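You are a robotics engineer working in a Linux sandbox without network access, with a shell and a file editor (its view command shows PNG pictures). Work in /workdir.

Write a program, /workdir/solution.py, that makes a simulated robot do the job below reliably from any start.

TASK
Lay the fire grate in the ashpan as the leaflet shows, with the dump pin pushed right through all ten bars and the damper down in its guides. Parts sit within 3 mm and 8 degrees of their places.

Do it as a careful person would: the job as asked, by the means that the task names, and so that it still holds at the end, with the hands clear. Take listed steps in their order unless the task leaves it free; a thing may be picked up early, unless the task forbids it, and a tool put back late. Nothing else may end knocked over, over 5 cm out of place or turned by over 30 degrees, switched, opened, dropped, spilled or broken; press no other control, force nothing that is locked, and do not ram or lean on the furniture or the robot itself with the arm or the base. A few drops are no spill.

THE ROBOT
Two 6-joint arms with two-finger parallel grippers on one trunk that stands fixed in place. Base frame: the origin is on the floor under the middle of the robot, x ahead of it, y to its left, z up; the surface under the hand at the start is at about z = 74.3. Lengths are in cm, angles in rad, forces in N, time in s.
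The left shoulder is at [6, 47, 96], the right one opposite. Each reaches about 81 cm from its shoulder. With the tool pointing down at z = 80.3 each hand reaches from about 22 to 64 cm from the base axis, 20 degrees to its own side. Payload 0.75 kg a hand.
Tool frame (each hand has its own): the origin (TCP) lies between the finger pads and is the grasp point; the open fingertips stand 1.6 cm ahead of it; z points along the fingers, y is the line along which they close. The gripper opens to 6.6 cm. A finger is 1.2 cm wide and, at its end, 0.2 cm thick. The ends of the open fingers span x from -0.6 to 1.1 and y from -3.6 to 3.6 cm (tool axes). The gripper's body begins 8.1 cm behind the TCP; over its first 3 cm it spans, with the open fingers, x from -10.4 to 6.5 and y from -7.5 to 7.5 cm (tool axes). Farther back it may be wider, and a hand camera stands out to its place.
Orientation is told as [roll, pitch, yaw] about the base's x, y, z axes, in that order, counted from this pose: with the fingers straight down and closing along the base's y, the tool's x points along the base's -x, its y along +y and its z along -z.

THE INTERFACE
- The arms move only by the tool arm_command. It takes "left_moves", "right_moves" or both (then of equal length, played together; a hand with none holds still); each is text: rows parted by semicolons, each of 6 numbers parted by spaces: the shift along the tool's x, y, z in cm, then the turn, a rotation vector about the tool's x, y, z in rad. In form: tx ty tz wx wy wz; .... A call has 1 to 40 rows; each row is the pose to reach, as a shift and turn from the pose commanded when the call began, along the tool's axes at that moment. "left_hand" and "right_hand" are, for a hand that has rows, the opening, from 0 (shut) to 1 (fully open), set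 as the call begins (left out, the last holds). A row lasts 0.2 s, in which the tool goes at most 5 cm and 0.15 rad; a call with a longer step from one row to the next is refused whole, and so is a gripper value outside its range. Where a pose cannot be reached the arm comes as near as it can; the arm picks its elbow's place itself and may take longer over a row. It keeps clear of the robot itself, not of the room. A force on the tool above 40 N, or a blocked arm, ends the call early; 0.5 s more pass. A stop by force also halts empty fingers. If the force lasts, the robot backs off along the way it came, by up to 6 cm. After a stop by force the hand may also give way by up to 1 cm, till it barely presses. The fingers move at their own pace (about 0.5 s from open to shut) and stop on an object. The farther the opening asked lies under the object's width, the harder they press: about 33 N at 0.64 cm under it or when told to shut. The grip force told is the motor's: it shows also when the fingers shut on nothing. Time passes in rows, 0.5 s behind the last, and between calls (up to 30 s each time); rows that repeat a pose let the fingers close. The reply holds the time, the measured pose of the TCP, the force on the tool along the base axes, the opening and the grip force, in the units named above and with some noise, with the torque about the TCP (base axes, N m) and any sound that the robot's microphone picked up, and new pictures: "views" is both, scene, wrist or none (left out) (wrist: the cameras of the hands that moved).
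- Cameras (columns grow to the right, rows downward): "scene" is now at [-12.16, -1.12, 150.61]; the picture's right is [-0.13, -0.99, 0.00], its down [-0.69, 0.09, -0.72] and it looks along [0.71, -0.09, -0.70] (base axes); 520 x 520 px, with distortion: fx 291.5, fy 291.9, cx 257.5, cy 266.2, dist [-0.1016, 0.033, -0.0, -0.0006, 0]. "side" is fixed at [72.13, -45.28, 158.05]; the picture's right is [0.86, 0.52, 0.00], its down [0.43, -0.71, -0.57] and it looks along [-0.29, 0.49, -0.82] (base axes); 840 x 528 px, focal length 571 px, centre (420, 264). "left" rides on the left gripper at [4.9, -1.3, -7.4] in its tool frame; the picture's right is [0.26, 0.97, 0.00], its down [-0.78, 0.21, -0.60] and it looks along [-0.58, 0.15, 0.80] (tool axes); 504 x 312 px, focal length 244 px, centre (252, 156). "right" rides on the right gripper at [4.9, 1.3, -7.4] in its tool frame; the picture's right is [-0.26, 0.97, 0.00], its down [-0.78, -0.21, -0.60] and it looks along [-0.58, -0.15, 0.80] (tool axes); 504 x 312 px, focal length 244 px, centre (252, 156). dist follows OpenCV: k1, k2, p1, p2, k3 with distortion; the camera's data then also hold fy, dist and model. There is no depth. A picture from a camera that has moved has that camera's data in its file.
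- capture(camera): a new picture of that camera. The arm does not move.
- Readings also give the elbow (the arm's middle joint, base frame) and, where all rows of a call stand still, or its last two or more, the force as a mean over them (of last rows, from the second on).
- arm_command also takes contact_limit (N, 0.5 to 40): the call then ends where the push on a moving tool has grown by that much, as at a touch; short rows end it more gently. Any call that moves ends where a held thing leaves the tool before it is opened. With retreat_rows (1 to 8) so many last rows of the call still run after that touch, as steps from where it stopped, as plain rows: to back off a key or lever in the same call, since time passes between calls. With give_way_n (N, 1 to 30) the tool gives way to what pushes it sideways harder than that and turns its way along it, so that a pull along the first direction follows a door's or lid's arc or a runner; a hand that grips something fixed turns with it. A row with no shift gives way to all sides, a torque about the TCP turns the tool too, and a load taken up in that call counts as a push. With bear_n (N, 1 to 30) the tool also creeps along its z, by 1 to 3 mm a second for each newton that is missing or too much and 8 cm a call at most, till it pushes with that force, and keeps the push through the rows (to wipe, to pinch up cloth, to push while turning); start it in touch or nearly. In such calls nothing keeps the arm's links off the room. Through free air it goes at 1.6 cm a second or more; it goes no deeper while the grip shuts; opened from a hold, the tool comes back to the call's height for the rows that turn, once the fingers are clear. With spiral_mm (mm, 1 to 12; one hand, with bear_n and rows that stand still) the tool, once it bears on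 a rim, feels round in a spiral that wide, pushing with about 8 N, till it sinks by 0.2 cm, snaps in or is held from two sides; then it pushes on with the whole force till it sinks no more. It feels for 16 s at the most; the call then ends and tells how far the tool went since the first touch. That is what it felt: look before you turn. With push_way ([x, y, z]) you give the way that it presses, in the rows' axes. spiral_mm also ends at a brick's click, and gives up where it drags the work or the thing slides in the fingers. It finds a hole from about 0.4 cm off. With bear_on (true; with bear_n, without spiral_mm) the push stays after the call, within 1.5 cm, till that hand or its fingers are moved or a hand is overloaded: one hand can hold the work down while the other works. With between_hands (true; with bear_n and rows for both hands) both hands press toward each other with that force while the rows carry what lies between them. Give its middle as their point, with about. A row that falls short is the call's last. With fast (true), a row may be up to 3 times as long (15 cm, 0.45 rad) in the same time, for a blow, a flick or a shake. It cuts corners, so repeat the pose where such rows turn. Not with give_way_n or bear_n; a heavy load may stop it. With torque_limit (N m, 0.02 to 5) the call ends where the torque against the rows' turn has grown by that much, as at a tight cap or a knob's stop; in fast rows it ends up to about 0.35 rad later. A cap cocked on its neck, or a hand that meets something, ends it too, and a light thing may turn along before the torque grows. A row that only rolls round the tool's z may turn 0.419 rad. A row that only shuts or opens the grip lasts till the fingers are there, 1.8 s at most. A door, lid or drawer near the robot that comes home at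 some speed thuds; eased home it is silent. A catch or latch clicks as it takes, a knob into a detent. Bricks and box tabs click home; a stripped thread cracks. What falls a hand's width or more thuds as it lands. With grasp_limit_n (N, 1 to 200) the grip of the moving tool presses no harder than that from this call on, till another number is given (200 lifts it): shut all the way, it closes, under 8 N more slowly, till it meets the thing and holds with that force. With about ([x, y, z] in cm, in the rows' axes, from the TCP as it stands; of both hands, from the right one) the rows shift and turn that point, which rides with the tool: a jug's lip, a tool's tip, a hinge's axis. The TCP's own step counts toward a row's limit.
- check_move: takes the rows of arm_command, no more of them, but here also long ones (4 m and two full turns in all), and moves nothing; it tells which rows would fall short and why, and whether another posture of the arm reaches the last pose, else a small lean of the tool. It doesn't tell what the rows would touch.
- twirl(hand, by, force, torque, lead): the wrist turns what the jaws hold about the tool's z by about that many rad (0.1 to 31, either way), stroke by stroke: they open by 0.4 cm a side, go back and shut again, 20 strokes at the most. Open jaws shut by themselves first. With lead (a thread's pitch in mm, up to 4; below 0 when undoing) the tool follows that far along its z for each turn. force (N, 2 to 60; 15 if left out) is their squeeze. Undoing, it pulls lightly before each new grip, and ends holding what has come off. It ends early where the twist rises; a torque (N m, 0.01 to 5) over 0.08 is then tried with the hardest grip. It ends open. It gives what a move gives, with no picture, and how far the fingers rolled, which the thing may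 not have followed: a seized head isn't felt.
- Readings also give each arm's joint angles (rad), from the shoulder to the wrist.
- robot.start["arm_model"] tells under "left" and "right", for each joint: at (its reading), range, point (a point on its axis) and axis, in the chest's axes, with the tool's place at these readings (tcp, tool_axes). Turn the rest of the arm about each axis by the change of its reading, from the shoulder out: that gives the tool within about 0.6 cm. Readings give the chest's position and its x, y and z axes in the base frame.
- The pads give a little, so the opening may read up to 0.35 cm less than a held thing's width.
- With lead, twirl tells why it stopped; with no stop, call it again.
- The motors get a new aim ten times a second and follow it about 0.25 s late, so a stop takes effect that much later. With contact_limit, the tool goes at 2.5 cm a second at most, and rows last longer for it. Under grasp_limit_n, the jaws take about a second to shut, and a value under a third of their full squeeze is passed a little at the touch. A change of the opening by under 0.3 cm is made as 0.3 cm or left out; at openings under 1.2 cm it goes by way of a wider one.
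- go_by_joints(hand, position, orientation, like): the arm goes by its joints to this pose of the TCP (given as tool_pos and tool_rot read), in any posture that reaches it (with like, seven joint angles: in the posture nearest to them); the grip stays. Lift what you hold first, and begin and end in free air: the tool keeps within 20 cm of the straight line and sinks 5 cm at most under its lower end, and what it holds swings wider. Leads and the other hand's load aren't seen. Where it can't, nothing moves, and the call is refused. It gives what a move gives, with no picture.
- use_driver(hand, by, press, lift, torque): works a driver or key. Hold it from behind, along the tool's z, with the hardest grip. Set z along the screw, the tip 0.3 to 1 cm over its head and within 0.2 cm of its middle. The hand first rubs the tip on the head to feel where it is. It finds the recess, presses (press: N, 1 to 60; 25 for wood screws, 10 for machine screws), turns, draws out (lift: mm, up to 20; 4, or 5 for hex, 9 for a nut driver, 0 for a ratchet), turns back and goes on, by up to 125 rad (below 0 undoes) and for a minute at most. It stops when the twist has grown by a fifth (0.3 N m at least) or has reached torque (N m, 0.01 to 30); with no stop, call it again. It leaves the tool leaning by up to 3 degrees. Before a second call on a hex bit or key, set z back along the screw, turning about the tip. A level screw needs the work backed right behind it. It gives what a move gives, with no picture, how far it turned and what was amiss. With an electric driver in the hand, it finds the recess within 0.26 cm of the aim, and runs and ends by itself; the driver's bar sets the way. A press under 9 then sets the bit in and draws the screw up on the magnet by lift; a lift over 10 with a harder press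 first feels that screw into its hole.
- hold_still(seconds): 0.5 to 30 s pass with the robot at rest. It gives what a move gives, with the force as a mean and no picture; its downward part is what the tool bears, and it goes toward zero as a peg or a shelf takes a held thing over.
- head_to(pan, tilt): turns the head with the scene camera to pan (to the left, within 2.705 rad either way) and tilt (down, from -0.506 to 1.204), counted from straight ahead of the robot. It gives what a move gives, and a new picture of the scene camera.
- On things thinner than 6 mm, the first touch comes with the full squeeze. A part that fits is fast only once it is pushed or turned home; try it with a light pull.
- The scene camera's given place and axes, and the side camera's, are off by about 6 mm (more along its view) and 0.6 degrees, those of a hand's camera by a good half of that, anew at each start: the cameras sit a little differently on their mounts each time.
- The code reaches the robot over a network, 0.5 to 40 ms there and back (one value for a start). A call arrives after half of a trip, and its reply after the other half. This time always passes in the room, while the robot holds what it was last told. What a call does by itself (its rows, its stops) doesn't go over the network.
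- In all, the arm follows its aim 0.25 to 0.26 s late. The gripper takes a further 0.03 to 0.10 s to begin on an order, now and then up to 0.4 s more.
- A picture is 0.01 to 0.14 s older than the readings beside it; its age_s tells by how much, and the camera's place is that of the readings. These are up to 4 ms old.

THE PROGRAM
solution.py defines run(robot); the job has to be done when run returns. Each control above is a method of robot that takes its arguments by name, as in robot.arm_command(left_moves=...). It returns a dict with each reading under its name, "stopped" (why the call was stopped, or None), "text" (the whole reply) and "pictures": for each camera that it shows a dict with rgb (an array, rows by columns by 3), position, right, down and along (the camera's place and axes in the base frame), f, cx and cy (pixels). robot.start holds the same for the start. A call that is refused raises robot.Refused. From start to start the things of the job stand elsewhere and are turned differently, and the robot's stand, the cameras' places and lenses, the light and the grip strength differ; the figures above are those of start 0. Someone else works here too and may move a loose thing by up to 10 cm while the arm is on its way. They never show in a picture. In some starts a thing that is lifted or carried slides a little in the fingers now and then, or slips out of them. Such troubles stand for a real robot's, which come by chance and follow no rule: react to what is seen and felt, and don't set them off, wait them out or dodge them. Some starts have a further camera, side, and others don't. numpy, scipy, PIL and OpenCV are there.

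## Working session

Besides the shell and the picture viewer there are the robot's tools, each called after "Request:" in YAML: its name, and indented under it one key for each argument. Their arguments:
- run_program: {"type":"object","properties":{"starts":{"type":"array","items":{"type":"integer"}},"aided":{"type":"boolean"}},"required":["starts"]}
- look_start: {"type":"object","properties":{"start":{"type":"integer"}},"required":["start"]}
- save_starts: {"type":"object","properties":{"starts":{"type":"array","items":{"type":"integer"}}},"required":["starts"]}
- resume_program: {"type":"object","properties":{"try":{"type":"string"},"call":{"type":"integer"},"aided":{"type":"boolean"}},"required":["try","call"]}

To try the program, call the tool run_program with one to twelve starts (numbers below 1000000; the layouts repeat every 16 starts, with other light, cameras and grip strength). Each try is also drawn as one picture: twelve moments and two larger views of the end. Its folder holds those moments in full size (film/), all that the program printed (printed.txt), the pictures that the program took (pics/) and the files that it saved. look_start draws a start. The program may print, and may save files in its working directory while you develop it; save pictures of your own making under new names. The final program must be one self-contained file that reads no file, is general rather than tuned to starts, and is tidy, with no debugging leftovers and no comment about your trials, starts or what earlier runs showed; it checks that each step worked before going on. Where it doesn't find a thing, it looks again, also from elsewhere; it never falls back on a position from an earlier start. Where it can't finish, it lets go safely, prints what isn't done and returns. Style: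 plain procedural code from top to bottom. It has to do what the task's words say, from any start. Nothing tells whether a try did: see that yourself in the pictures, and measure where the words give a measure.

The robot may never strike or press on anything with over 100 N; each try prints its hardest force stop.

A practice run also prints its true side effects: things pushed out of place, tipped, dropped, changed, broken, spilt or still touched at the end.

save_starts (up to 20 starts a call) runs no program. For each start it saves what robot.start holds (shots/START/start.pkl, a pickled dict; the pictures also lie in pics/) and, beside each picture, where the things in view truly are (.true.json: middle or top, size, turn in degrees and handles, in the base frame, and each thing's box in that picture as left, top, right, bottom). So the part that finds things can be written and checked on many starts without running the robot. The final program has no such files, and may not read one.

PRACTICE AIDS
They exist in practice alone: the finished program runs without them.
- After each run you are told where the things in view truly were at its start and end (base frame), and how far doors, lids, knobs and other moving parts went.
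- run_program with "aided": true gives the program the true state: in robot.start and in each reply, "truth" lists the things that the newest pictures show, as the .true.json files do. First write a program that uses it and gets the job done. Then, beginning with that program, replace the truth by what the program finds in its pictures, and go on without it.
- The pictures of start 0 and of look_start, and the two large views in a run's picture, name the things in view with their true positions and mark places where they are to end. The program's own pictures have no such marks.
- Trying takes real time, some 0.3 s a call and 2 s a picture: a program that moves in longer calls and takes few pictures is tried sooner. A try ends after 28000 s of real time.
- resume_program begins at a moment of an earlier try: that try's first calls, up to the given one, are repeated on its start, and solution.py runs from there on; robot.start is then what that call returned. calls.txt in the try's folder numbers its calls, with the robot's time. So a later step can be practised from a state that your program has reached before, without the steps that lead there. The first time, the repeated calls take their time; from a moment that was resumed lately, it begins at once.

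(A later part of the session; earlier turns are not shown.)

Request:
run_program:
  starts: [29,2,4,3,9,11,7,6,1,8,14,0]
  aided: true

```text
start 29: the program ran to its end; ended at 46 s after 23 calls; force stops 0; side effects: none; picture: runs/005_start29/film.png
truly, at the start (base frame, cm): notched bearer middle [58.5, 13.5, 77.4], turned -90.0 degrees; notched bearer middle [58.5, -13.5, 77.4], turned -90.0 degrees; fire bar middle [46.0, 12.8, 76.7], turned -90.0 degrees; fire bar middle [46.0, 15.7, 76.7], turned -90.0 degrees; fire bar middle [46.0, 18.6, 76.7], turned -90.0 degrees; fire bar middle [46.0, 21.5, 76.7], turned -90.0 degrees; fire bar middle [46.0, 24.4, 76.7], turned -90.0 degrees; fire bar middle [46.0, -12.8, 76.7], turned -90.0 degrees; fire bar middle [46.0, -15.7, 76.7], turned -90.0 degrees; fire bar middle [46.0, -18.6, 76.7], turned -90.0 degrees; fire bar middle [46.0, -21.5, 76.7], turned -90.0 degrees; fire bar middle [46.0, -24.4, 76.7], turned -90.0 degrees; damper middle [33.4, -15.0, 77.7], turned -90.0 degrees; dump pin middle [33.4, 13.5, 77.2], turned 0.0 degrees; ashpan middle [45.6, 0.0, 79.0], turned -90.0 degrees; grate kit board middle [46.0, 0.0, 75.9], turned -90.0 degrees
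truly, at the end (base frame, cm): notched bearer middle [58.5, 13.5, 77.4], turned -90.0 degrees; notched bearer middle [58.5, -13.5, 77.4], turned -90.0 degrees; fire bar middle [46.0, 12.8, 76.7], turned -90.0 degrees; fire bar middle [46.0, 15.7, 76.7], turned -90.0 degrees; fire bar middle [46.0, 18.6, 76.7], turned -90.0 degrees; fire bar middle [46.0, 21.5, 76.7], turned -90.0 degrees; fire bar middle [46.0, 24.4, 76.7], turned -90.0 degrees; fire bar middle [46.0, -12.8, 76.7], turned -90.0 degrees; fire bar middle [46.0, -15.7, 76.7], turned -90.0 degrees; fire bar middle [46.0, -18.6, 76.7], turned -90.0 degrees; fire bar middle [46.0, -21.5, 76.7], turned -90.0 degrees; fire bar middle [46.0, -24.4, 76.7], turned -90.0 degrees; damper middle [33.4, -15.0, 77.7], turned -90.0 degrees; dump pin middle [33.4, 13.5, 77.2], turned 0.0 degrees; engine lamp middle [32.3, 45.0, 77.3], turned -90.0 degrees; grease cup middle [32.5, 38.5, 75.8], turned -90.0 degrees

start 2: the program ran to its end; ended at 46 s after 23 calls; force stops 0; side effects: none; picture: runs/005_start2/film.png
truly, at the start (base frame, cm): notched bearer middle [58.5, 8.5, 77.4], turned -90.0 degrees; notched bearer middle [58.5, -18.5, 77.4], turned -90.0 degrees; fire bar middle [46.0, 7.8, 76.7], turned -90.0 degrees; fire bar middle [46.0, 10.7, 76.7], turned -90.0 degrees; fire bar middle [46.0, 13.6, 76.7], turned -90.0 degrees; fire bar middle [46.0, 16.5, 76.7], turned -90.0 degrees; fire bar middle [46.0, 19.4, 76.7], turned -90.0 degrees; fire bar middle [46.0, -17.8, 76.7], turned -90.0 degrees; fire bar middle [46.0, -20.7, 76.7], turned -90.0 degrees; fire bar middle [46.0, -23.6, 76.7], turned -90.0 degrees; fire bar middle [46.0, -26.5, 76.7], turned -90.0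 degrees; fire bar middle [46.0, -29.4, 76.7], turned -90.0 degrees; damper middle [27.9, -19.4, 75.7], turned -40.0 degrees; dump pin middle [33.4, 8.5, 77.2], turned 0.0 degrees; ashpan middle [45.6, -5.0, 79.0], turned -90.0 degrees; grate kit board middle [46.0, -5.0, 75.9], turned -90.0 degrees
truly, at the end (base frame, cm): notched bearer middle [58.5, 8.5, 77.4], turned -90.0 degrees; notched bearer middle [58.5, -18.5, 77.4], turned -90.0 degrees; fire bar middle [46.0, 7.8, 76.7], turned -90.0 degrees; fire bar middle [46.0, 10.7, 76.7], turned -90.0 degrees; fire bar middle [46.0, 13.6, 76.7], turned -90.0 degrees; fire bar middle [46.0, 16.5, 76.7], turned -90.0 degrees; fire bar middle [46.0, 19.4, 76.7], turned -90.0 degrees; fire bar middle [46.0, -17.8, 76.7], turned -90.0 degrees; fire bar middle [46.0, -20.7, 76.7], turned -90.0 degrees; fire bar middle [46.0, -23.6, 76.7], turned -90.0 degrees; fire bar middle [46.0, -26.5, 76.7], turned -90.0 degrees; fire bar middle [46.0, -29.4, 76.7], turned -90.0 degrees; damper middle [27.9, -19.4, 75.7], turned -40.0 degrees; dump pin middle [33.4, 8.5, 77.2], turned 0.0 degrees; engine lamp middle [32.3, 40.0, 77.3], turned -90.0 degrees; grease cup middle [32.5, 33.5, 75.8], turned -90.0 degrees

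start 4: the program ran to its end; ended at 42 s after 21 calls; force stops 0; side effects: none; picture: runs/005_start4/film.png
truly, at the start (base frame, cm): notched bearer middle [68.5, 18.5, 77.4], turned -90.0 degrees; notched bearer middle [68.5, -8.5, 77.4], turned -90.0 degrees; fire bar middle [56.0, 17.8, 76.7], turned -90.0 degrees; fire bar middle [56.0, 20.7, 76.7], turned -90.0 degrees; fire bar middle [56.0, 23.6, 76.7], turned -90.0 degrees; fire bar middle [56.0, 26.5, 76.7], turned -90.0 degrees; fire bar middle [56.0, 29.4, 76.7], turned -90.0 degrees; fire bar middle [56.0, -7.8, 76.7], turned -90.0 degrees; fire bar middle [56.0, -10.7, 76.7], turned -90.0 degrees; fire bar middle [56.0, -13.6, 76.7], turned -90.0 degrees; fire bar middle [56.0, -16.5, 76.7], turned -90.0 degrees; fire bar middle [56.0, -19.4, 76.7], turned -90.0 degrees; damper middle [37.5, -2.6, 75.1], turned -110.0 degrees; dump pin middle [43.4, 18.5, 77.2], turned 0.0 degrees; grease cup middle [42.5, 36.5, 75.8], turned -90.0 degrees; safety valve middle [50.5, 36.5, 76.9], turned -90.0 degrees
truly, at the end (base frame, cm): notched bearer middle [68.5, 18.5, 77.4], turned -90.0 degrees; notched bearer middle [68.5, -8.5, 77.4], turned -90.0 degrees; fire bar middle [56.0, 17.8, 76.7], turned -90.0 degrees; fire bar middle [56.0, 20.7, 76.7], turned -90.0 degrees; fire bar middle [56.0, 23.6, 76.7], turned -90.0 degrees; fire bar middle [56.0, 26.5, 76.7], turned -90.0 degrees; fire bar middle [56.0, 29.4, 76.7], turned -90.0 degrees; fire bar middle [56.0, -7.8, 76.7], turned -90.0 degrees; fire bar middle [56.0, -10.7, 76.7], turned -90.0 degrees; fire bar middle [56.0, -13.6, 76.7], turned -90.0 degrees; fire bar middle [56.0, -16.5, 76.7], turned -90.0 degrees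; fire bar middle [56.0, -19.4, 76.7], turned -90.0 degrees; damper middle [37.5, -2.6, 75.1], turned -110.0 degrees; dump pin middle [43.4, 18.5, 77.2], turned 0.0 degrees; grease cup middle [42.5, 43.5, 75.8], turned -90.0 degrees; engine lamp middle [42.3, 50.0, 77.3], turned -90.0 degrees

start 3: the program ran to its end; ended at 46 s after 23 calls; force stops 0; side effects: none; picture: runs/005_start3/film.png
truly, at the start (base frame, cm): notched bearer middle [63.5, 8.5, 77.4], turned -90.0 degrees; notched bearer middle [63.5, -18.5, 77.4], turned -90.0 degrees; fire bar middle [51.0, 7.8, 76.7], turned -90.0 degrees; fire bar middle [51.0, 10.7, 76.7], turned -90.0 degrees; fire bar middle [51.0, 13.6, 76.7], turned -90.0 degrees; fire bar middle [51.0, 16.5, 76.7], turned -90.0 degrees; fire bar middle [48.3, 23.4, 74.6], turned 90.0 degrees; fire bar middle [51.0, -17.8, 76.7], turned -90.0 degrees; fire bar middle [51.0, -20.7, 76.7], turned -90.0 degrees; fire bar middle [51.0, -23.6, 76.7], turned -90.0 degrees; fire bar middle [51.0, -26.5, 76.7], turned -90.0 degrees; fire bar middle [51.0, -29.4, 76.7], turned -90.0 degrees; damper middle [38.0, -15.4, 77.4], turned 59.0 degrees; dump pin middle [38.4, 8.5, 77.2], turned 0.0 degrees; grease cup middle [37.5, 26.5, 75.8], turned -90.0 degrees; safety valve middle [45.5, 26.5, 76.9], turned -90.0 degrees
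truly, at the end (base frame, cm): notched bearer middle [63.5, 8.5, 77.4], turned -90.0 degrees; notched bearer middle [63.5, -18.5, 77.4], turned -90.0 degrees; fire bar middle [51.0, 7.8, 76.7], turned -90.0 degrees; fire bar middle [51.0, 10.7, 76.7], turned -90.0 degrees; fire bar middle [51.0, 13.6, 76.7], turned -90.0 degrees; fire bar middle [51.0, 16.5, 76.7], turned -90.0 degrees; fire bar middle [48.3, 23.4, 74.6], turned 90.0 degrees; fire bar middle [51.0, -17.8, 76.7], turned -90.0 degrees; fire bar middle [51.0, -20.7, 76.7], turned -90.0 degrees; fire bar middle [51.0, -23.6, 76.7], turned -90.0 degrees; fire bar middle [51.0, -26.5, 76.7], turned -90.0 degrees; fire bar middle [51.0, -29.4, 76.7], turned -90.0 degrees; damper middle [38.0, -15.4, 77.4], turned 59.0 degrees; dump pin middle [38.4, 8.5, 77.2], turned 0.0 degrees; engine lamp middle [37.3, 40.0, 77.3], turned -90.0 degrees; grease cup middle [37.5, 33.5, 75.8], turned -90.0 degrees

start 9: the program ran to its end; ended at 45 s after 23 calls; force stops 0; side effects: none; picture: runs/005_start9/film.png
truly, at the start (base frame, cm): notched bearer middle [58.5, 13.5, 77.4], turned -90.0 degrees; notched bearer middle [58.5, -13.5, 77.4], turned -90.0 degrees; fire bar middle [46.0, 12.8, 76.7], turned -90.0 degrees; fire bar middle [46.0, 15.7, 76.7], turned -90.0 degrees; fire bar middle [46.0, 18.6, 76.7], turned -90.0 degrees; fire bar middle [46.0, 21.5, 76.7], turned -90.0 degrees; fire bar middle [46.0, 24.4, 76.7], turned -90.0 degrees; fire bar middle [46.0, -12.8, 76.7], turned -90.0 degrees; fire bar middle [46.0, -15.7, 76.7], turned -90.0 degrees; fire bar middle [46.0, -18.6, 76.7], turned -90.0 degrees; fire bar middle [46.0, -21.5, 76.7], turned -90.0 degrees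; fire bar middle [46.0, -24.4, 76.7], turned -90.0 degrees; damper middle [29.1, -11.4, 75.4], turned -125.0 degrees; dump pin middle [33.4, 13.5, 77.2], turned 0.0 degrees; ashpan middle [45.6, 0.0, 79.0], turned -90.0 degrees; safety valve middle [40.5, 31.5, 76.9], turned -90.0 degrees
truly, at the end (base frame, cm): notched bearer middle [58.5, 13.5, 77.4], turned -90.0 degrees; notched bearer middle [58.5, -13.5, 77.4], turned -90.0 degrees; fire bar middle [46.0, 12.8, 76.7], turned -90.0 degrees; fire bar middle [46.0, 15.7, 76.7], turned -90.0 degrees; fire bar middle [46.0, 18.6, 76.7], turned -90.0 degrees; fire bar middle [46.0, 21.5, 76.7], turned -90.0 degrees; fire bar middle [46.0, 24.4, 76.7], turned -90.0 degrees; fire bar middle [46.0, -12.8, 76.7], turned -90.0 degrees; fire bar middle [46.0, -15.7, 76.7], turned -90.0 degrees; fire bar middle [46.0, -18.6, 76.7], turned -90.0 degrees; fire bar middle [46.0, -21.5, 76.7], turned -90.0 degrees; fire bar middle [46.0, -24.4, 76.7], turned -90.0 degrees; damper middle [29.1, -11.4, 75.4], turned -125.0 degrees; dump pin middle [33.4, 13.5, 77.2], turned 0.0 degrees; engine lamp middle [32.3, 45.0, 77.3], turned -90.0 degrees; grease cup middle [32.5, 38.5, 75.8], turned -90.0 degrees

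start 11: the program ran to its end; ended at 46 s after 23 calls; force stops 0; side effects: none; picture: runs/005_start11/film.png
truly, at the start (base frame, cm): notched bearer middle [63.5, 8.5, 77.4], turned -90.0 degrees; notched bearer middle [63.5, -18.5, 77.4], turned -90.0 degrees; fire bar middle [51.0, 7.8, 76.7], turned -90.0 degrees; fire bar middle [51.0, 10.7, 76.7], turned -90.0 degrees; fire bar middle [51.0, 13.6, 76.7], turned -90.0 degrees; fire bar middle [51.0, 16.5, 76.7], turned -90.0 degrees; fire bar middle [51.0, 19.4, 76.7], turned -90.0 degrees; fire bar middle [51.0, -17.8, 76.7], turned -90.0 degrees; fire bar middle [51.0, -20.7, 76.7], turned -90.0 degrees; fire bar middle [51.0, -23.6, 76.7], turned -90.0 degrees; fire bar middle [51.0, -26.5, 76.7], turned -90.0 degrees; fire bar middle [51.0, -29.4, 76.7], turned -90.0 degrees; damper middle [34.9, -12.5, 75.4], turned -79.0 degrees; dump pin middle [38.4, 8.5, 77.2], turned 0.0 degrees; grease cup middle [37.5, 26.5, 75.8], turned -90.0 degrees; safety valve middle [45.5, 26.5, 76.9], turned -90.0 degrees
truly, at the end (base frame, cm): notched bearer middle [63.5, 8.5, 77.4], turned -90.0 degrees; notched bearer middle [63.5, -18.5, 77.4], turned -90.0 degrees; fire bar middle [51.0, 7.8, 76.7], turned -90.0 degrees; fire bar middle [51.0, 10.7, 76.7], turned -90.0 degrees; fire bar middle [51.0, 13.6, 76.7], turned -90.0 degrees; fire bar middle [51.0, 16.5, 76.7], turned -90.0 degrees; fire bar middle [51.0, 19.4, 76.7], turned -90.0 degrees; fire bar middle [51.0, -17.8, 76.7], turned -90.0 degrees; fire bar middle [51.0, -20.7, 76.7], turned -90.0 degrees; fire bar middle [51.0, -23.6, 76.7], turned -90.0 degrees; fire bar middle [51.0, -26.5, 76.7], turned -90.0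 degrees; fire bar middle [51.0, -29.4, 76.7], turned -90.0 degrees; damper middle [34.9, -12.5, 75.4], turned -79.0 degrees; dump pin middle [38.4, 8.5, 77.2], turned 0.0 degrees; engine lamp middle [37.3, 40.0, 77.3], turned -90.0 degrees; grease cup middle [37.5, 33.5, 75.8], turned -90.0 degrees

start 7: the program ran to its end; ended at 46 s after 23 calls; force stops 0; side effects: none; picture: runs/005_start7/film.png
truly, at the start (base frame, cm): notched bearer middle [58.5, 18.5, 77.4], turned -90.0 degrees; notched bearer middle [58.5, -8.5, 77.4], turned -90.0 degrees; fire bar middle [46.0, 17.8, 76.7], turned -90.0 degrees; fire bar middle [46.0, 20.7, 76.7], turned -90.0 degrees; fire bar middle [46.0, 23.6, 76.7], turned -90.0 degrees; fire bar middle [46.0, 26.5, 76.7], turned -90.0 degrees; fire bar middle [46.0, 29.4, 76.7], turned -90.0 degrees; fire bar middle [46.0, -7.8, 76.7], turned -90.0 degrees; fire bar middle [46.0, -10.7, 76.7], turned -90.0 degrees; fire bar middle [46.0, -13.6, 76.7], turned -90.0 degrees; fire bar middle [46.0, -16.5, 76.7], turned -90.0 degrees; fire bar middle [46.0, -19.4, 76.7], turned -90.0 degrees; damper middle [32.4, -3.1, 76.3], turned 58.0 degrees; dump pin middle [33.4, 18.5, 77.2], turned 0.0 degrees; ashpan middle [45.6, 5.0, 79.0], turned -90.0 degrees; safety valve middle [40.5, 36.5, 76.9], turned -90.0 degrees
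truly, at the end (base frame, cm): notched bearer middle [58.5, 18.5, 77.4], turned -90.0 degrees; notched bearer middle [58.5, -8.5, 77.4], turned -90.0 degrees; fire bar middle [46.0, 17.8, 76.7], turned -90.0 degrees; fire bar middle [46.0, 20.7, 76.7], turned -90.0 degrees; fire bar middle [46.0, 23.6, 76.7], turned -90.0 degrees; fire bar middle [46.0, 26.5, 76.7], turned -90.0 degrees; fire bar middle [46.0, 29.4, 76.7], turned -90.0 degrees; fire bar middle [46.0, -7.8, 76.7], turned -90.0 degrees; fire bar middle [46.0, -10.7, 76.7], turned -90.0 degrees; fire bar middle [46.0, -13.6, 76.7], turned -90.0 degrees; fire bar middle [46.0, -16.5, 76.7], turned -90.0 degrees; fire bar middle [46.0, -19.4, 76.7], turned -90.0 degrees; damper middle [32.4, -3.1, 76.3], turned 58.0 degrees; dump pin middle [33.4, 18.5, 77.2], turned 0.0 degrees; grease cup middle [32.5, 43.5, 75.8], turned -90.0 degrees; engine lamp middle [32.3, 50.0, 77.3], turned -90.0 degrees

start 6: the program ran to its end; ended at 46 s after 23 calls; force stops 0; side effects: none; picture: runs/005_start6/film.png
truly, at the start (base frame, cm): notched bearer middle [58.5, 8.5, 77.4], turned -90.0 degrees; notched bearer middle [58.5, -18.5, 77.4], turned -90.0 degrees; fire bar middle [46.0, 7.8, 76.7], turned -90.0 degrees; fire bar middle [46.0, 10.7, 76.7], turned -90.0 degrees; fire bar middle [46.0, 13.6, 76.7], turned -90.0 degrees; fire bar middle [46.0, 16.5, 76.7], turned -90.0 degrees; fire bar middle [46.0, 19.4, 76.7], turned -90.0 degrees; fire bar middle [46.0, -17.8, 76.7], turned -90.0 degrees; fire bar middle [46.0, -20.7, 76.7], turned -90.0 degrees; fire bar middle [46.0, -23.6, 76.7], turned -90.0 degrees; fire bar middle [46.0, -26.5, 76.7], turned -90.0 degrees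; fire bar middle [46.0, -29.4, 76.7], turned -90.0 degrees; damper middle [30.6, -15.3, 76.2], turned 120.0 degrees; dump pin middle [33.4, 8.5, 77.2], turned 0.0 degrees; ashpan middle [45.6, -5.0, 79.0], turned -90.0 degrees; grease cup middle [32.5, 26.5, 75.8], turned -90.0 degrees
truly, at the end (base frame, cm): notched bearer middle [58.5, 8.5, 77.4], turned -90.0 degrees; notched bearer middle [58.5, -18.5, 77.4], turned -90.0 degrees; fire bar middle [46.0, 7.8, 76.7], turned -90.0 degrees; fire bar middle [46.0, 10.7, 76.7], turned -90.0 degrees; fire bar middle [46.0, 13.6, 76.7], turned -90.0 degrees; fire bar middle [46.0, 16.5, 76.7], turned -90.0 degrees; fire bar middle [46.0, 19.4, 76.7], turned -90.0 degrees; fire bar middle [46.0, -17.8, 76.7], turned -90.0 degrees; fire bar middle [46.0, -20.7, 76.7], turned -90.0 degrees; fire bar middle [46.0, -23.6, 76.7], turned -90.0 degrees; fire bar middle [46.0, -26.5, 76.7], turned -90.0 degrees; fire bar middle [46.0, -29.4, 76.7], turned -90.0 degrees; damper middle [30.6, -15.3, 76.2], turned 120.0 degrees; dump pin middle [33.4, 8.5, 77.2], turned 0.0 degrees; engine lamp middle [32.3, 40.0, 77.3], turned -90.0 degrees; grease cup middle [32.5, 33.5, 75.8], turned -90.0 degrees

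start 1: the program ran to its end; ended at 45 s after 23 calls; force stops 0; side effects: none; picture: runs/005_start1/film.png
truly, at the start (base frame, cm): notched bearer middle [58.5, 13.5, 77.4], turned -90.0 degrees; notched bearer middle [58.5, -13.5, 77.4], turned -90.0 degrees; fire bar middle [46.0, 12.8, 76.7], turned -90.0 degrees; fire bar middle [46.0, 15.7, 76.7], turned -90.0 degrees; fire bar middle [46.0, 18.6, 76.7], turned -90.0 degrees; fire bar middle [46.0, 21.5, 76.7], turned -90.0 degrees; fire bar middle [46.0, 24.4, 76.7], turned -90.0 degrees; fire bar middle [46.0, -12.8, 76.7], turned -90.0 degrees; fire bar middle [46.0, -15.7, 76.7], turned -90.0 degrees; fire bar middle [46.0, -18.6, 76.7], turned -90.0 degrees; fire bar middle [46.0, -21.5, 76.7], turned -90.0 degrees; fire bar middle [46.0, -24.4, 76.7], turned -90.0 degrees; damper middle [30.8, -11.3, 76.0], turned 93.0 degrees; dump pin middle [33.4, 13.5, 77.2], turned 0.0 degrees; safety valve middle [40.5, 31.5, 76.9], turned -90.0 degrees; grease cup middle [32.5, 31.5, 75.8], turned -90.0 degrees
truly, at the end (base frame, cm): notched bearer middle [58.5, 13.5, 77.4], turned -90.0 degrees; notched bearer middle [58.5, -13.5, 77.4], turned -90.0 degrees; fire bar middle [46.0, 12.8, 76.7], turned -90.0 degrees; fire bar middle [46.0, 15.7, 76.7], turned -90.0 degrees; fire bar middle [46.0, 18.6, 76.7], turned -90.0 degrees; fire bar middle [46.0, 21.5, 76.7], turned -90.0 degrees; fire bar middle [46.0, 24.4, 76.7], turned -90.0 degrees; fire bar middle [46.0, -12.8, 76.7], turned -90.0 degrees; fire bar middle [46.0, -15.7, 76.7], turned -90.0 degrees; fire bar middle [46.0, -18.6, 76.7], turned -90.0 degrees; fire bar middle [46.0, -21.5, 76.7], turned -90.0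 degrees; fire bar middle [46.0, -24.4, 76.7], turned -90.0 degrees; damper middle [30.8, -11.3, 76.0], turned 93.0 degrees; dump pin middle [33.4, 13.5, 77.2], turned 0.0 degrees; engine lamp middle [32.3, 45.0, 77.3], turned -90.0 degrees; grease cup middle [32.5, 38.5, 75.8], turned -90.0 degrees

start 8: the program ran to its end; ended at 45 s after 23 calls; force stops 0; side effects: none; picture: runs/005_start8/film.png
truly, at the start (base frame, cm): notched bearer middle [58.5, 8.5, 77.4], turned -90.0 degrees; notched bearer middle [58.5, -18.5, 77.4], turned -90.0 degrees; fire bar middle [46.0, 7.8, 76.7], turned -90.0 degrees; fire bar middle [46.0, 10.7, 76.7], turned -90.0 degrees; fire bar middle [46.0, 13.6, 76.7], turned -90.0 degrees; fire bar middle [46.0, 16.5, 76.7], turned -90.0 degrees; fire bar middle [46.0, 19.4, 76.7], turned -90.0 degrees; fire bar middle [46.0, -17.8, 76.7], turned -90.0 degrees; fire bar middle [46.0, -20.7, 76.7], turned -90.0 degrees; fire bar middle [46.0, -23.6, 76.7], turned -90.0 degrees; fire bar middle [46.0, -26.5, 76.7], turned -90.0 degrees; fire bar middle [52.8, -31.2, 76.7], turned -82.0 degrees; damper middle [33.4, -20.0, 77.7], turned -90.0 degrees; dump pin middle [33.4, 8.5, 77.2], turned 0.0 degrees; ashpan middle [45.6, -5.0, 79.0], turned -90.0 degrees; grease cup middle [32.5, 26.5, 75.8], turned -90.0 degrees
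truly, at the end (base frame, cm): notched bearer middle [58.5, 8.5, 77.4], turned -90.0 degrees; notched bearer middle [58.5, -18.5, 77.4], turned -90.0 degrees; fire bar middle [46.0, 7.8, 76.7], turned -90.0 degrees; fire bar middle [46.0, 10.7, 76.7], turned -90.0 degrees; fire bar middle [46.0, 13.6, 76.7], turned -90.0 degrees; fire bar middle [46.0, 16.5, 76.7], turned -90.0 degrees; fire bar middle [46.0, 19.4, 76.7], turned -90.0 degrees; fire bar middle [46.0, -17.8, 76.7], turned -90.0 degrees; fire bar middle [46.0, -20.7, 76.7], turned -90.0 degrees; fire bar middle [46.0, -23.6, 76.7], turned -90.0 degrees; fire bar middle [46.0, -26.5, 76.7], turned -90.0 degrees; fire bar middle [52.8, -31.2, 76.7], turned -82.0 degrees; damper middle [33.4, -20.0, 77.7], turned -90.0 degrees; dump pin middle [33.4, 8.5, 77.2], turned 0.0 degrees; engine lamp middle [32.3, 40.0, 77.3], turned -90.0 degrees; grease cup middle [32.5, 33.5, 75.8], turned -90.0 degrees

start 14: the program ran to its end; ended at 46 s after 23 calls; force stops 0; side effects: none; picture: runs/005_start14/film.png
truly, at the start (base frame, cm): notched bearer middle [58.5, 13.5, 77.4], turned -90.0 degrees; notched bearer middle [58.5, -13.5, 77.4], turned -90.0 degrees; fire bar middle [46.0, 12.8, 76.7], turned -90.0 degrees; fire bar middle [46.0, 15.7, 76.7], turned -90.0 degrees; fire bar middle [46.0, 18.6, 76.7], turned -90.0 degrees; fire bar middle [46.0, 21.5, 76.7], turned -90.0 degrees; fire bar middle [46.0, 24.4, 76.7], turned -90.0 degrees; fire bar middle [43.2, -11.2, 76.7], turned 92.0 degrees; fire bar middle [46.0, -15.7, 76.7], turned -90.0 degrees; fire bar middle [46.0, -18.6, 76.7], turned -90.0 degrees; fire bar middle [46.0, -21.5, 76.7], turned -90.0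 degrees; fire bar middle [46.0, -24.4, 76.7], turned -90.0 degrees; damper middle [33.4, -15.0, 77.7], turned -90.0 degrees; dump pin middle [33.4, 13.5, 77.2], turned 0.0 degrees; ashpan middle [45.6, 0.0, 79.0], turned -90.0 degrees; grate kit board middle [46.0, 0.0, 75.9], turned -90.0 degrees
truly, at the end (base frame, cm): notched bearer middle [58.5, 13.5, 77.4], turned -90.0 degrees; notched bearer middle [58.5, -13.5, 77.4], turned -90.0 degrees; fire bar middle [46.0, 12.8, 76.7], turned -90.0 degrees; fire bar middle [46.0, 15.7, 76.7], turned -90.0 degrees; fire bar middle [46.0, 18.6, 76.7], turned -90.0 degrees; fire bar middle [46.0, 21.5, 76.7], turned -90.0 degrees; fire bar middle [46.0, 24.4, 76.7], turned -90.0 degrees; fire bar middle [43.2, -11.2, 76.7], turned 92.0 degrees; fire bar middle [46.0, -15.7, 76.7], turned -90.0 degrees; fire bar middle [46.0, -18.6, 76.7], turned -90.0 degrees; fire bar middle [46.0, -21.5, 76.7], turned -90.0 degrees; fire bar middle [46.0, -24.4, 76.7], turned -90.0 degrees; damper middle [33.4, -15.0, 77.7], turned -90.0 degrees; dump pin middle [33.4, 13.5, 77.2], turned 0.0 degrees; engine lamp middle [32.3, 45.0, 77.3], turned -90.0 degrees; grease cup middle [32.5, 38.5, 75.8], turned -90.0 degrees

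start 0: the program ran to its end; ended at 46 s after 23 calls; force stops 0; side effects: none; picture: runs/005_start0/film.png
truly, at the start (base frame, cm): notched bearer middle [58.5, 13.5, 77.4], turned -90.0 degrees; notched bearer middle [58.5, -13.5, 77.4], turned -90.0 degrees; fire bar middle [46.0, 12.8, 76.7], turned -90.0 degrees; fire bar middle [46.0, 15.7, 76.7], turned -90.0 degrees; fire bar middle [46.0, 18.6, 76.7], turned -90.0 degrees; fire bar middle [46.0, 21.5, 76.7], turned -90.0 degrees; fire bar middle [46.0, 24.4, 76.7], turned -90.0 degrees; fire bar middle [46.0, -12.8, 76.7], turned -90.0 degrees; fire bar middle [46.0, -15.7, 76.7], turned -90.0 degrees; fire bar middle [46.0, -18.6, 76.7], turned -90.0 degrees; fire bar middle [46.0, -21.5, 76.7], turned -90.0 degrees; fire bar middle [46.0, -24.4, 76.7], turned -90.0 degrees; damper middle [32.9, -10.9, 77.4], turned 52.0 degrees; dump pin middle [33.4, 13.5, 77.2], turned 0.0 degrees; ashpan middle [45.6, 0.0, 79.0], turned -90.0 degrees; grate kit board middle [46.0, 0.0, 75.9], turned -90.0 degrees
truly, at the end (base frame, cm): notched bearer middle [58.5, 13.5, 77.4], turned -90.0 degrees; notched bearer middle [58.5, -13.5, 77.4], turned -90.0 degrees; fire bar middle [46.0, 12.8, 76.7], turned -90.0 degrees; fire bar middle [46.0, 15.7, 76.7], turned -90.0 degrees; fire bar middle [46.0, 18.6, 76.7], turned -90.0 degrees; fire bar middle [46.0, 21.5, 76.7], turned -90.0 degrees; fire bar middle [46.0, 24.4, 76.7], turned -90.0 degrees; fire bar middle [46.0, -12.8, 76.7], turned -90.0 degrees; fire bar middle [46.0, -15.7, 76.7], turned -90.0 degrees; fire bar middle [46.0, -18.6, 76.7], turned -90.0 degrees; fire bar middle [46.0, -21.5, 76.7], turned -90.0 degrees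; fire bar middle [46.0, -24.4, 76.7], turned -90.0 degrees; damper middle [32.9, -10.9, 77.4], turned 52.0 degrees; dump pin middle [33.4, 13.5, 77.2], turned 0.0 degrees; engine lamp middle [32.3, 45.0, 77.3], turned -90.0 degrees; grease cup middle [32.5, 38.5, 75.8], turned -90.0 degrees
```

```bash
cd /workdir && ls && cat kin.py && cat src/a_math.py && cat devmodel.py
```

```text
crop.py
dev1.py
devfit.py
devmodel.py
kin.py
mont.py
pics
prog2.py
prog3.py
runs
shots
solution.py
src
start0
tmp
up.py
v4
import numpy as np
from scipy.spatial.transform import Rotation as Rot
R0=np.diag([-1.,1,-1])
def rpy(r): return Rot.from_euler('xyz',r).as_matrix()@R0
def rv(w): return Rot.from_rotvec(w).as_matrix()
def lg(R): return Rot.from_matrix(R).as_rotvec()
SG={'left':-1.,'right':1.}
L1=np.hypot(30,6); OFF=np.arctan2(6,30); L2=30.; L3=20.
def fk(h,q,jac=False):
    s=SG[h]; S=np.array([6,-47*s,96.])
    A=rv([0,0,s*q[0]]); B=A@rv([0,q[1],0]); E=S+B@[6,0,30.]
    C=B@rv([0,q[2],0]); W=E+C@[0,0,L2]
    D=C@rv([0,0,s*q[3]]); F=D@rv([0,q[4],0]); G=F@rv([0,0,s*q[5]])
    p=W+G[:,2]*L3
    if not jac: return p,G
    ax=np.array([s*A[:,2],A[:,1],A[:,1],s*C[:,2],D[:,1],s*G[:,2]]); pt=np.array([S,S,E,W,W,W])
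    return p,G,np.vstack([np.cross(ax,p-pt).T,ax.T]),(S,E,W)
def ik(h,p,R):
    s=SG[h]; d=p-R[:,2]*L3-np.array([6,-47*s,96.]); r=np.linalg.norm(d)
    a=np.arctan2(d[1],d[0]); c=(r*r-L1*L1-L2*L2)/(2*L1*L2)
    b=np.arccos(np.clip(c,-1,1))
    up=np.arctan2(np.hypot(d[0],d[1]),d[2])-np.arctan2(L2*np.sin(b),L1+L2*np.cos(b))
    q1,q2=up-OFF,b+OFF
    M=(rv([0,0,a])@rv([0,q1+q2,0])).T@R
    return np.array([s*a,q1,q2,s*np.arctan2(M[1,2],M[0,2]),np.arccos(np.clip(M[2,2],-1,1)),s*np.arctan2(M[2,1],-M[2,0])]),r
def q6(r,h): return np.array(r[h+'_joint angles'])[[0,1,3,4,5,6]]
def pose(r,h): return np.array(r[h+'_tool_pos']),rpy(r[h+'_tool_rot'])
import cv2
import numpy as np
from scipy.spatial import ConvexHull
from scipy.spatial.transform import Rotation

# ---------------------------------------------------------------- poses (4 x 4, cm and rad)

X, Y, Z = np.eye(3)


def turn(vector):
    return cv2.Rodrigues(np.array(vector, float))[0]


def turn_of(matrix):
    return Rotation.from_matrix(matrix).as_rotvec()


def pose(place=(0, 0, 0), axes=np.eye(3)):
    result = np.eye(4)
    result[:3, :3], result[:3, 3] = axes, place
    return result


def inverse(a):
    return pose(-a[:3, :3].T @ a[:3, 3], a[:3, :3].T)


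def apply(a, points):
    return np.asarray(points, float) @ a[:3, :3].T + a[:3, 3]


def nudged(a, step):
    """The pose shifted, and turned about its own origin, along the outer axes."""
    return pose(a[:3, 3] + step[:3], turn(step[3:]) @ a[:3, :3])


def between(a, b):
    """The step that nudges pose a to pose b."""
    return np.r_[b[:3, 3] - a[:3, 3], turn_of(b[:3, :3] @ a[:3, :3].T)]


def shifted(a, x=0.0, y=0.0, z=0.0):
    return pose((x, y, z)) @ a


def unit(v):
    return v / np.maximum(np.linalg.norm(v, axis=-1, keepdims=True), 1e-9)


import numpy as np
exec(open('/workdir/src/a_math.py').read())
MAT=['board','holder','pan','bar','bearer','pin','brass','red','finger','mat','none']
def solid(points, stuff):
    points = np.array(points, float)
    hull = ConvexHull(points)
    corners = points[hull.vertices]
    planes = hull.equations[np.unique(hull.equations.round(3) + 0.0, axis=0, return_index=True)[1]]
    on = np.abs(corners @ planes[:, :3].T + planes[:, 3]) < 2e-3
    edges = [(corners[i], corners[j], *planes[on[i] & on[j], :3][:2])
             for i in range(len(corners)) for j in range(i) if (on[i] & on[j]).sum() >= 2]
    return dict(corners=corners, planes=planes, edges=np.array(edges), stuff=MAT.index(stuff))
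def box(xs,ys,zs,stuff): return solid([(x,y,z) for x in xs for y in ys for z in zs],stuff)
def plate_yz(xs,outline,stuff): return solid([(x,y,z) for x in xs for y,z in outline],stuff)
def plate_xz(ys,outline,stuff): return solid([(x,y,z) for y in ys for x,z in outline],stuff)
def rod(axis,rings,stuff,centre=(0,0,0),n=10):
    a=np.arange(n)*2*np.pi/n; u,v=np.roll(axis,1),np.roll(axis,2)
    return solid([np.array(centre)+axis*s+r*(np.cos(t)*u+np.sin(t)*v) for s,r in rings for t in a],stuff)
D=dict(px=6.7,py=9.0,pt=0.4,pte=0.4,ph=6.0,pf=0.3,earw=1.5,earh=7.0,earc=0.3,sx=4.0,sw=0.35,sz=3.6,sm=0.55,smz=0.5,oy=5.2,oz=3.6,g0=6.1,g1=6.7,gh=3.8,l0=5.3,lh=3.4,lx=7.2,
 bl=8.5,bc=0.25,bcz=0.7,t0=1.2,t1=2.4,pitch=1.62,tw=0.33,tt=0.12,tc=0.45,ty=0.0,
 rb=0.3,rc=0.6,rcz=1.0,
 hx=3.9,hl=0.5,hi=0.42,ho=1.0,hh=0.8, Hy=5.5,Hl=0.8,Hi=0.35,Ho=0.9,Hh=1.2, dy=3.5,dl=0.8,di=0.22,do=0.75,dh=1.4, ny0=6.2,ny1=19.6,nl=0.6,ni=0.3,no=0.9,nh=2.0,nb=1.45,
 dt=0.15,dc=0.3,kz=2.2,kr=0.75,k0=0.75,k1=2.25,ks=0.35,pr=0.25,pk=0.8,pkl=1.8,pc=1.2)
def shapes(d):
    g=type('g',(),d); S={}
    b=[box((-16,16),(-27,27),(-1.2,0),'board')]
    for s in (-1,1):
        for k in range(5):
            for e in (-1,1):
                for f in (-1,1):
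                    y=s*(12.8+2.9*k); b.append(box((e*g.hx-g.hl,e*g.hx+g.hl),(y+f*g.hi,y+f*g.ho),(0,g.hh),'holder'))
        for e in (-1,1):
            y=s*13.5+e*g.Hy; b.append(box((12.5-g.Ho,12.5-g.Hi),(y-g.Hl,y+g.Hl),(0,g.Hh),'holder')); b.append(box((12.5+g.Ho,12.5+g.Hi),(y-g.Hl,y+g.Hl),(0,g.Hh),'holder'))
            y=-15+e*g.dy; b.append(box((-12.6+s*g.di,-12.6+s*g.do),(y-g.dl,y+g.dl),(0,g.dh),'holder'))
    for y in (g.ny0,g.ny1):
        b.append(box((-12.6-g.ni,-12.6+g.ni),(y-g.nl,y+g.nl),(0,g.nb),'holder'))
        for s in (-1,1): b.append(box((-12.6+s*g.ni,-12.6+s*g.no),(y-g.nl,y+g.nl),(0,g.nh),'holder'))
    S['board']=b
    xi,yi=g.px-g.pt,g.py-g.pte
    p=[box((-g.px,g.px),(-g.py,g.py),(0,g.pf),'pan'),box((xi,g.px),(-yi,yi),(g.pf,g.ph),'pan'),box((-xi,-g.px),(-yi,yi),(g.oz,g.ph),'pan'),box((-7.5,-g.px),(-g.g0,g.g0),(0,g.pf),'pan')]
    for s in (-1,1):
        ys=(s*yi,s*g.py)
        p+=[box((-xi,-g.px),(s*g.oy,s*yi),(g.pf,g.oz),'pan'),box((-g.px,g.px),ys,(g.pf,g.sz),'pan'),
            plate_xz(ys,[(e*x,z) for e in(-1,1) for x,z in((g.sx-g.sw,g.sz),(g.sx-g.sw,g.ph-g.smz),(g.sx-g.sm,g.ph))],'pan'),
            plate_xz(ys,[(e*x,z) for e in(-1,1) for x,z in((g.earw,g.ph),(g.earw,g.earh-g.earc),(g.earw-g.earc,g.earh))],'pan'),
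            box((-7.5,-g.px),(s*g.g0,s*g.g1),(0,g.gh),'pan'),box((-7.5,-g.lx),(s*g.l0,s*g.g0),(g.pf,g.lh),'pan')]
        p+=[plate_xz(ys,[(e*x,z) for x,z in((g.sx+g.sw,g.sz),(g.sx+g.sw,g.ph-g.smz),(g.sx+g.sm,g.ph),(g.px,g.ph),(g.px,g.sz))],'pan') for e in(-1,1)]
    S['pan']=p
    xs=(-.3,.3)
    S['bearer']=[plate_yz(xs,[(e*y,z) for e in(-1,1) for y,z in((g.bl-g.bc,0),(g.bl,g.bcz),(g.bl,g.t0))],'bearer'),box(xs,(-9.5,9.5),(g.t0,g.t1),'bearer')]+\
       [plate_yz(xs,[(k*g.pitch+e*y,z) for e in(-1,1) for y,z in((g.tw,g.t1),(g.tw,3.8-g.tc),(g.tt,3.8))],'bearer') for k in range(-5,6)]
    w=lambda z:g.rb+(0.45-g.rb)*z/2.4
    S['bar']=[solid([(e*x,f*w(z),z) for e in(-1,1) for f in(-1,1) for x,z in((6.2-g.rc,0),(6.2,g.rcz),(6.2,2.4))],'bar')]
    S['damper']=[plate_yz((-g.dt,g.dt),[(e*y,z) for e in(-1,1) for y,z in((6-g.dc,0),(6,g.dc),(6,4.4))],'red'),rod(X,[(-g.k0,g.kr),(-g.k1,g.kr)],'brass',(0,0,g.kz)),rod(X,[(-g.dt,g.ks),(-g.k0,g.ks)],'brass',(0,0,g.kz))]
    S['pin']=[rod(Y,[(0,g.pk),(g.pkl,g.pk)],'brass'),rod(Y,[(g.pkl,g.pr),(21.8-g.pc,g.pr),(21.8,0.05)],'pin')]
    return S
def finger(s,o):
    F=[[(.6,0,1.6),(-.6,0,1.6),(.6,.2,1.6),(-.6,.2,1.6),(1.7,0,-3.6),(1.7,2.4,-3.6),(.6,0,-4.2),(.6,2.4,-4.2)],
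       [(-.6,0,1.6),(-.6,.2,1.6),(0,0,1.6),(-2.2,0,-6),(-2.2,2.4,-6),(-1,0,-6),(-1,2.4,-6)],
       [(x,y,z) for y in(0.3,2.8) for x,z in((1.5,-3.2),(2.5,-4.4),(2.5,-5.4),(1.7,-6.2),(0.5,-8),(-2,-8),(.5,-4))]]
    return [solid([(x,s*(y+o/2),z) for x,y,z in f],'finger') for f in F]
```

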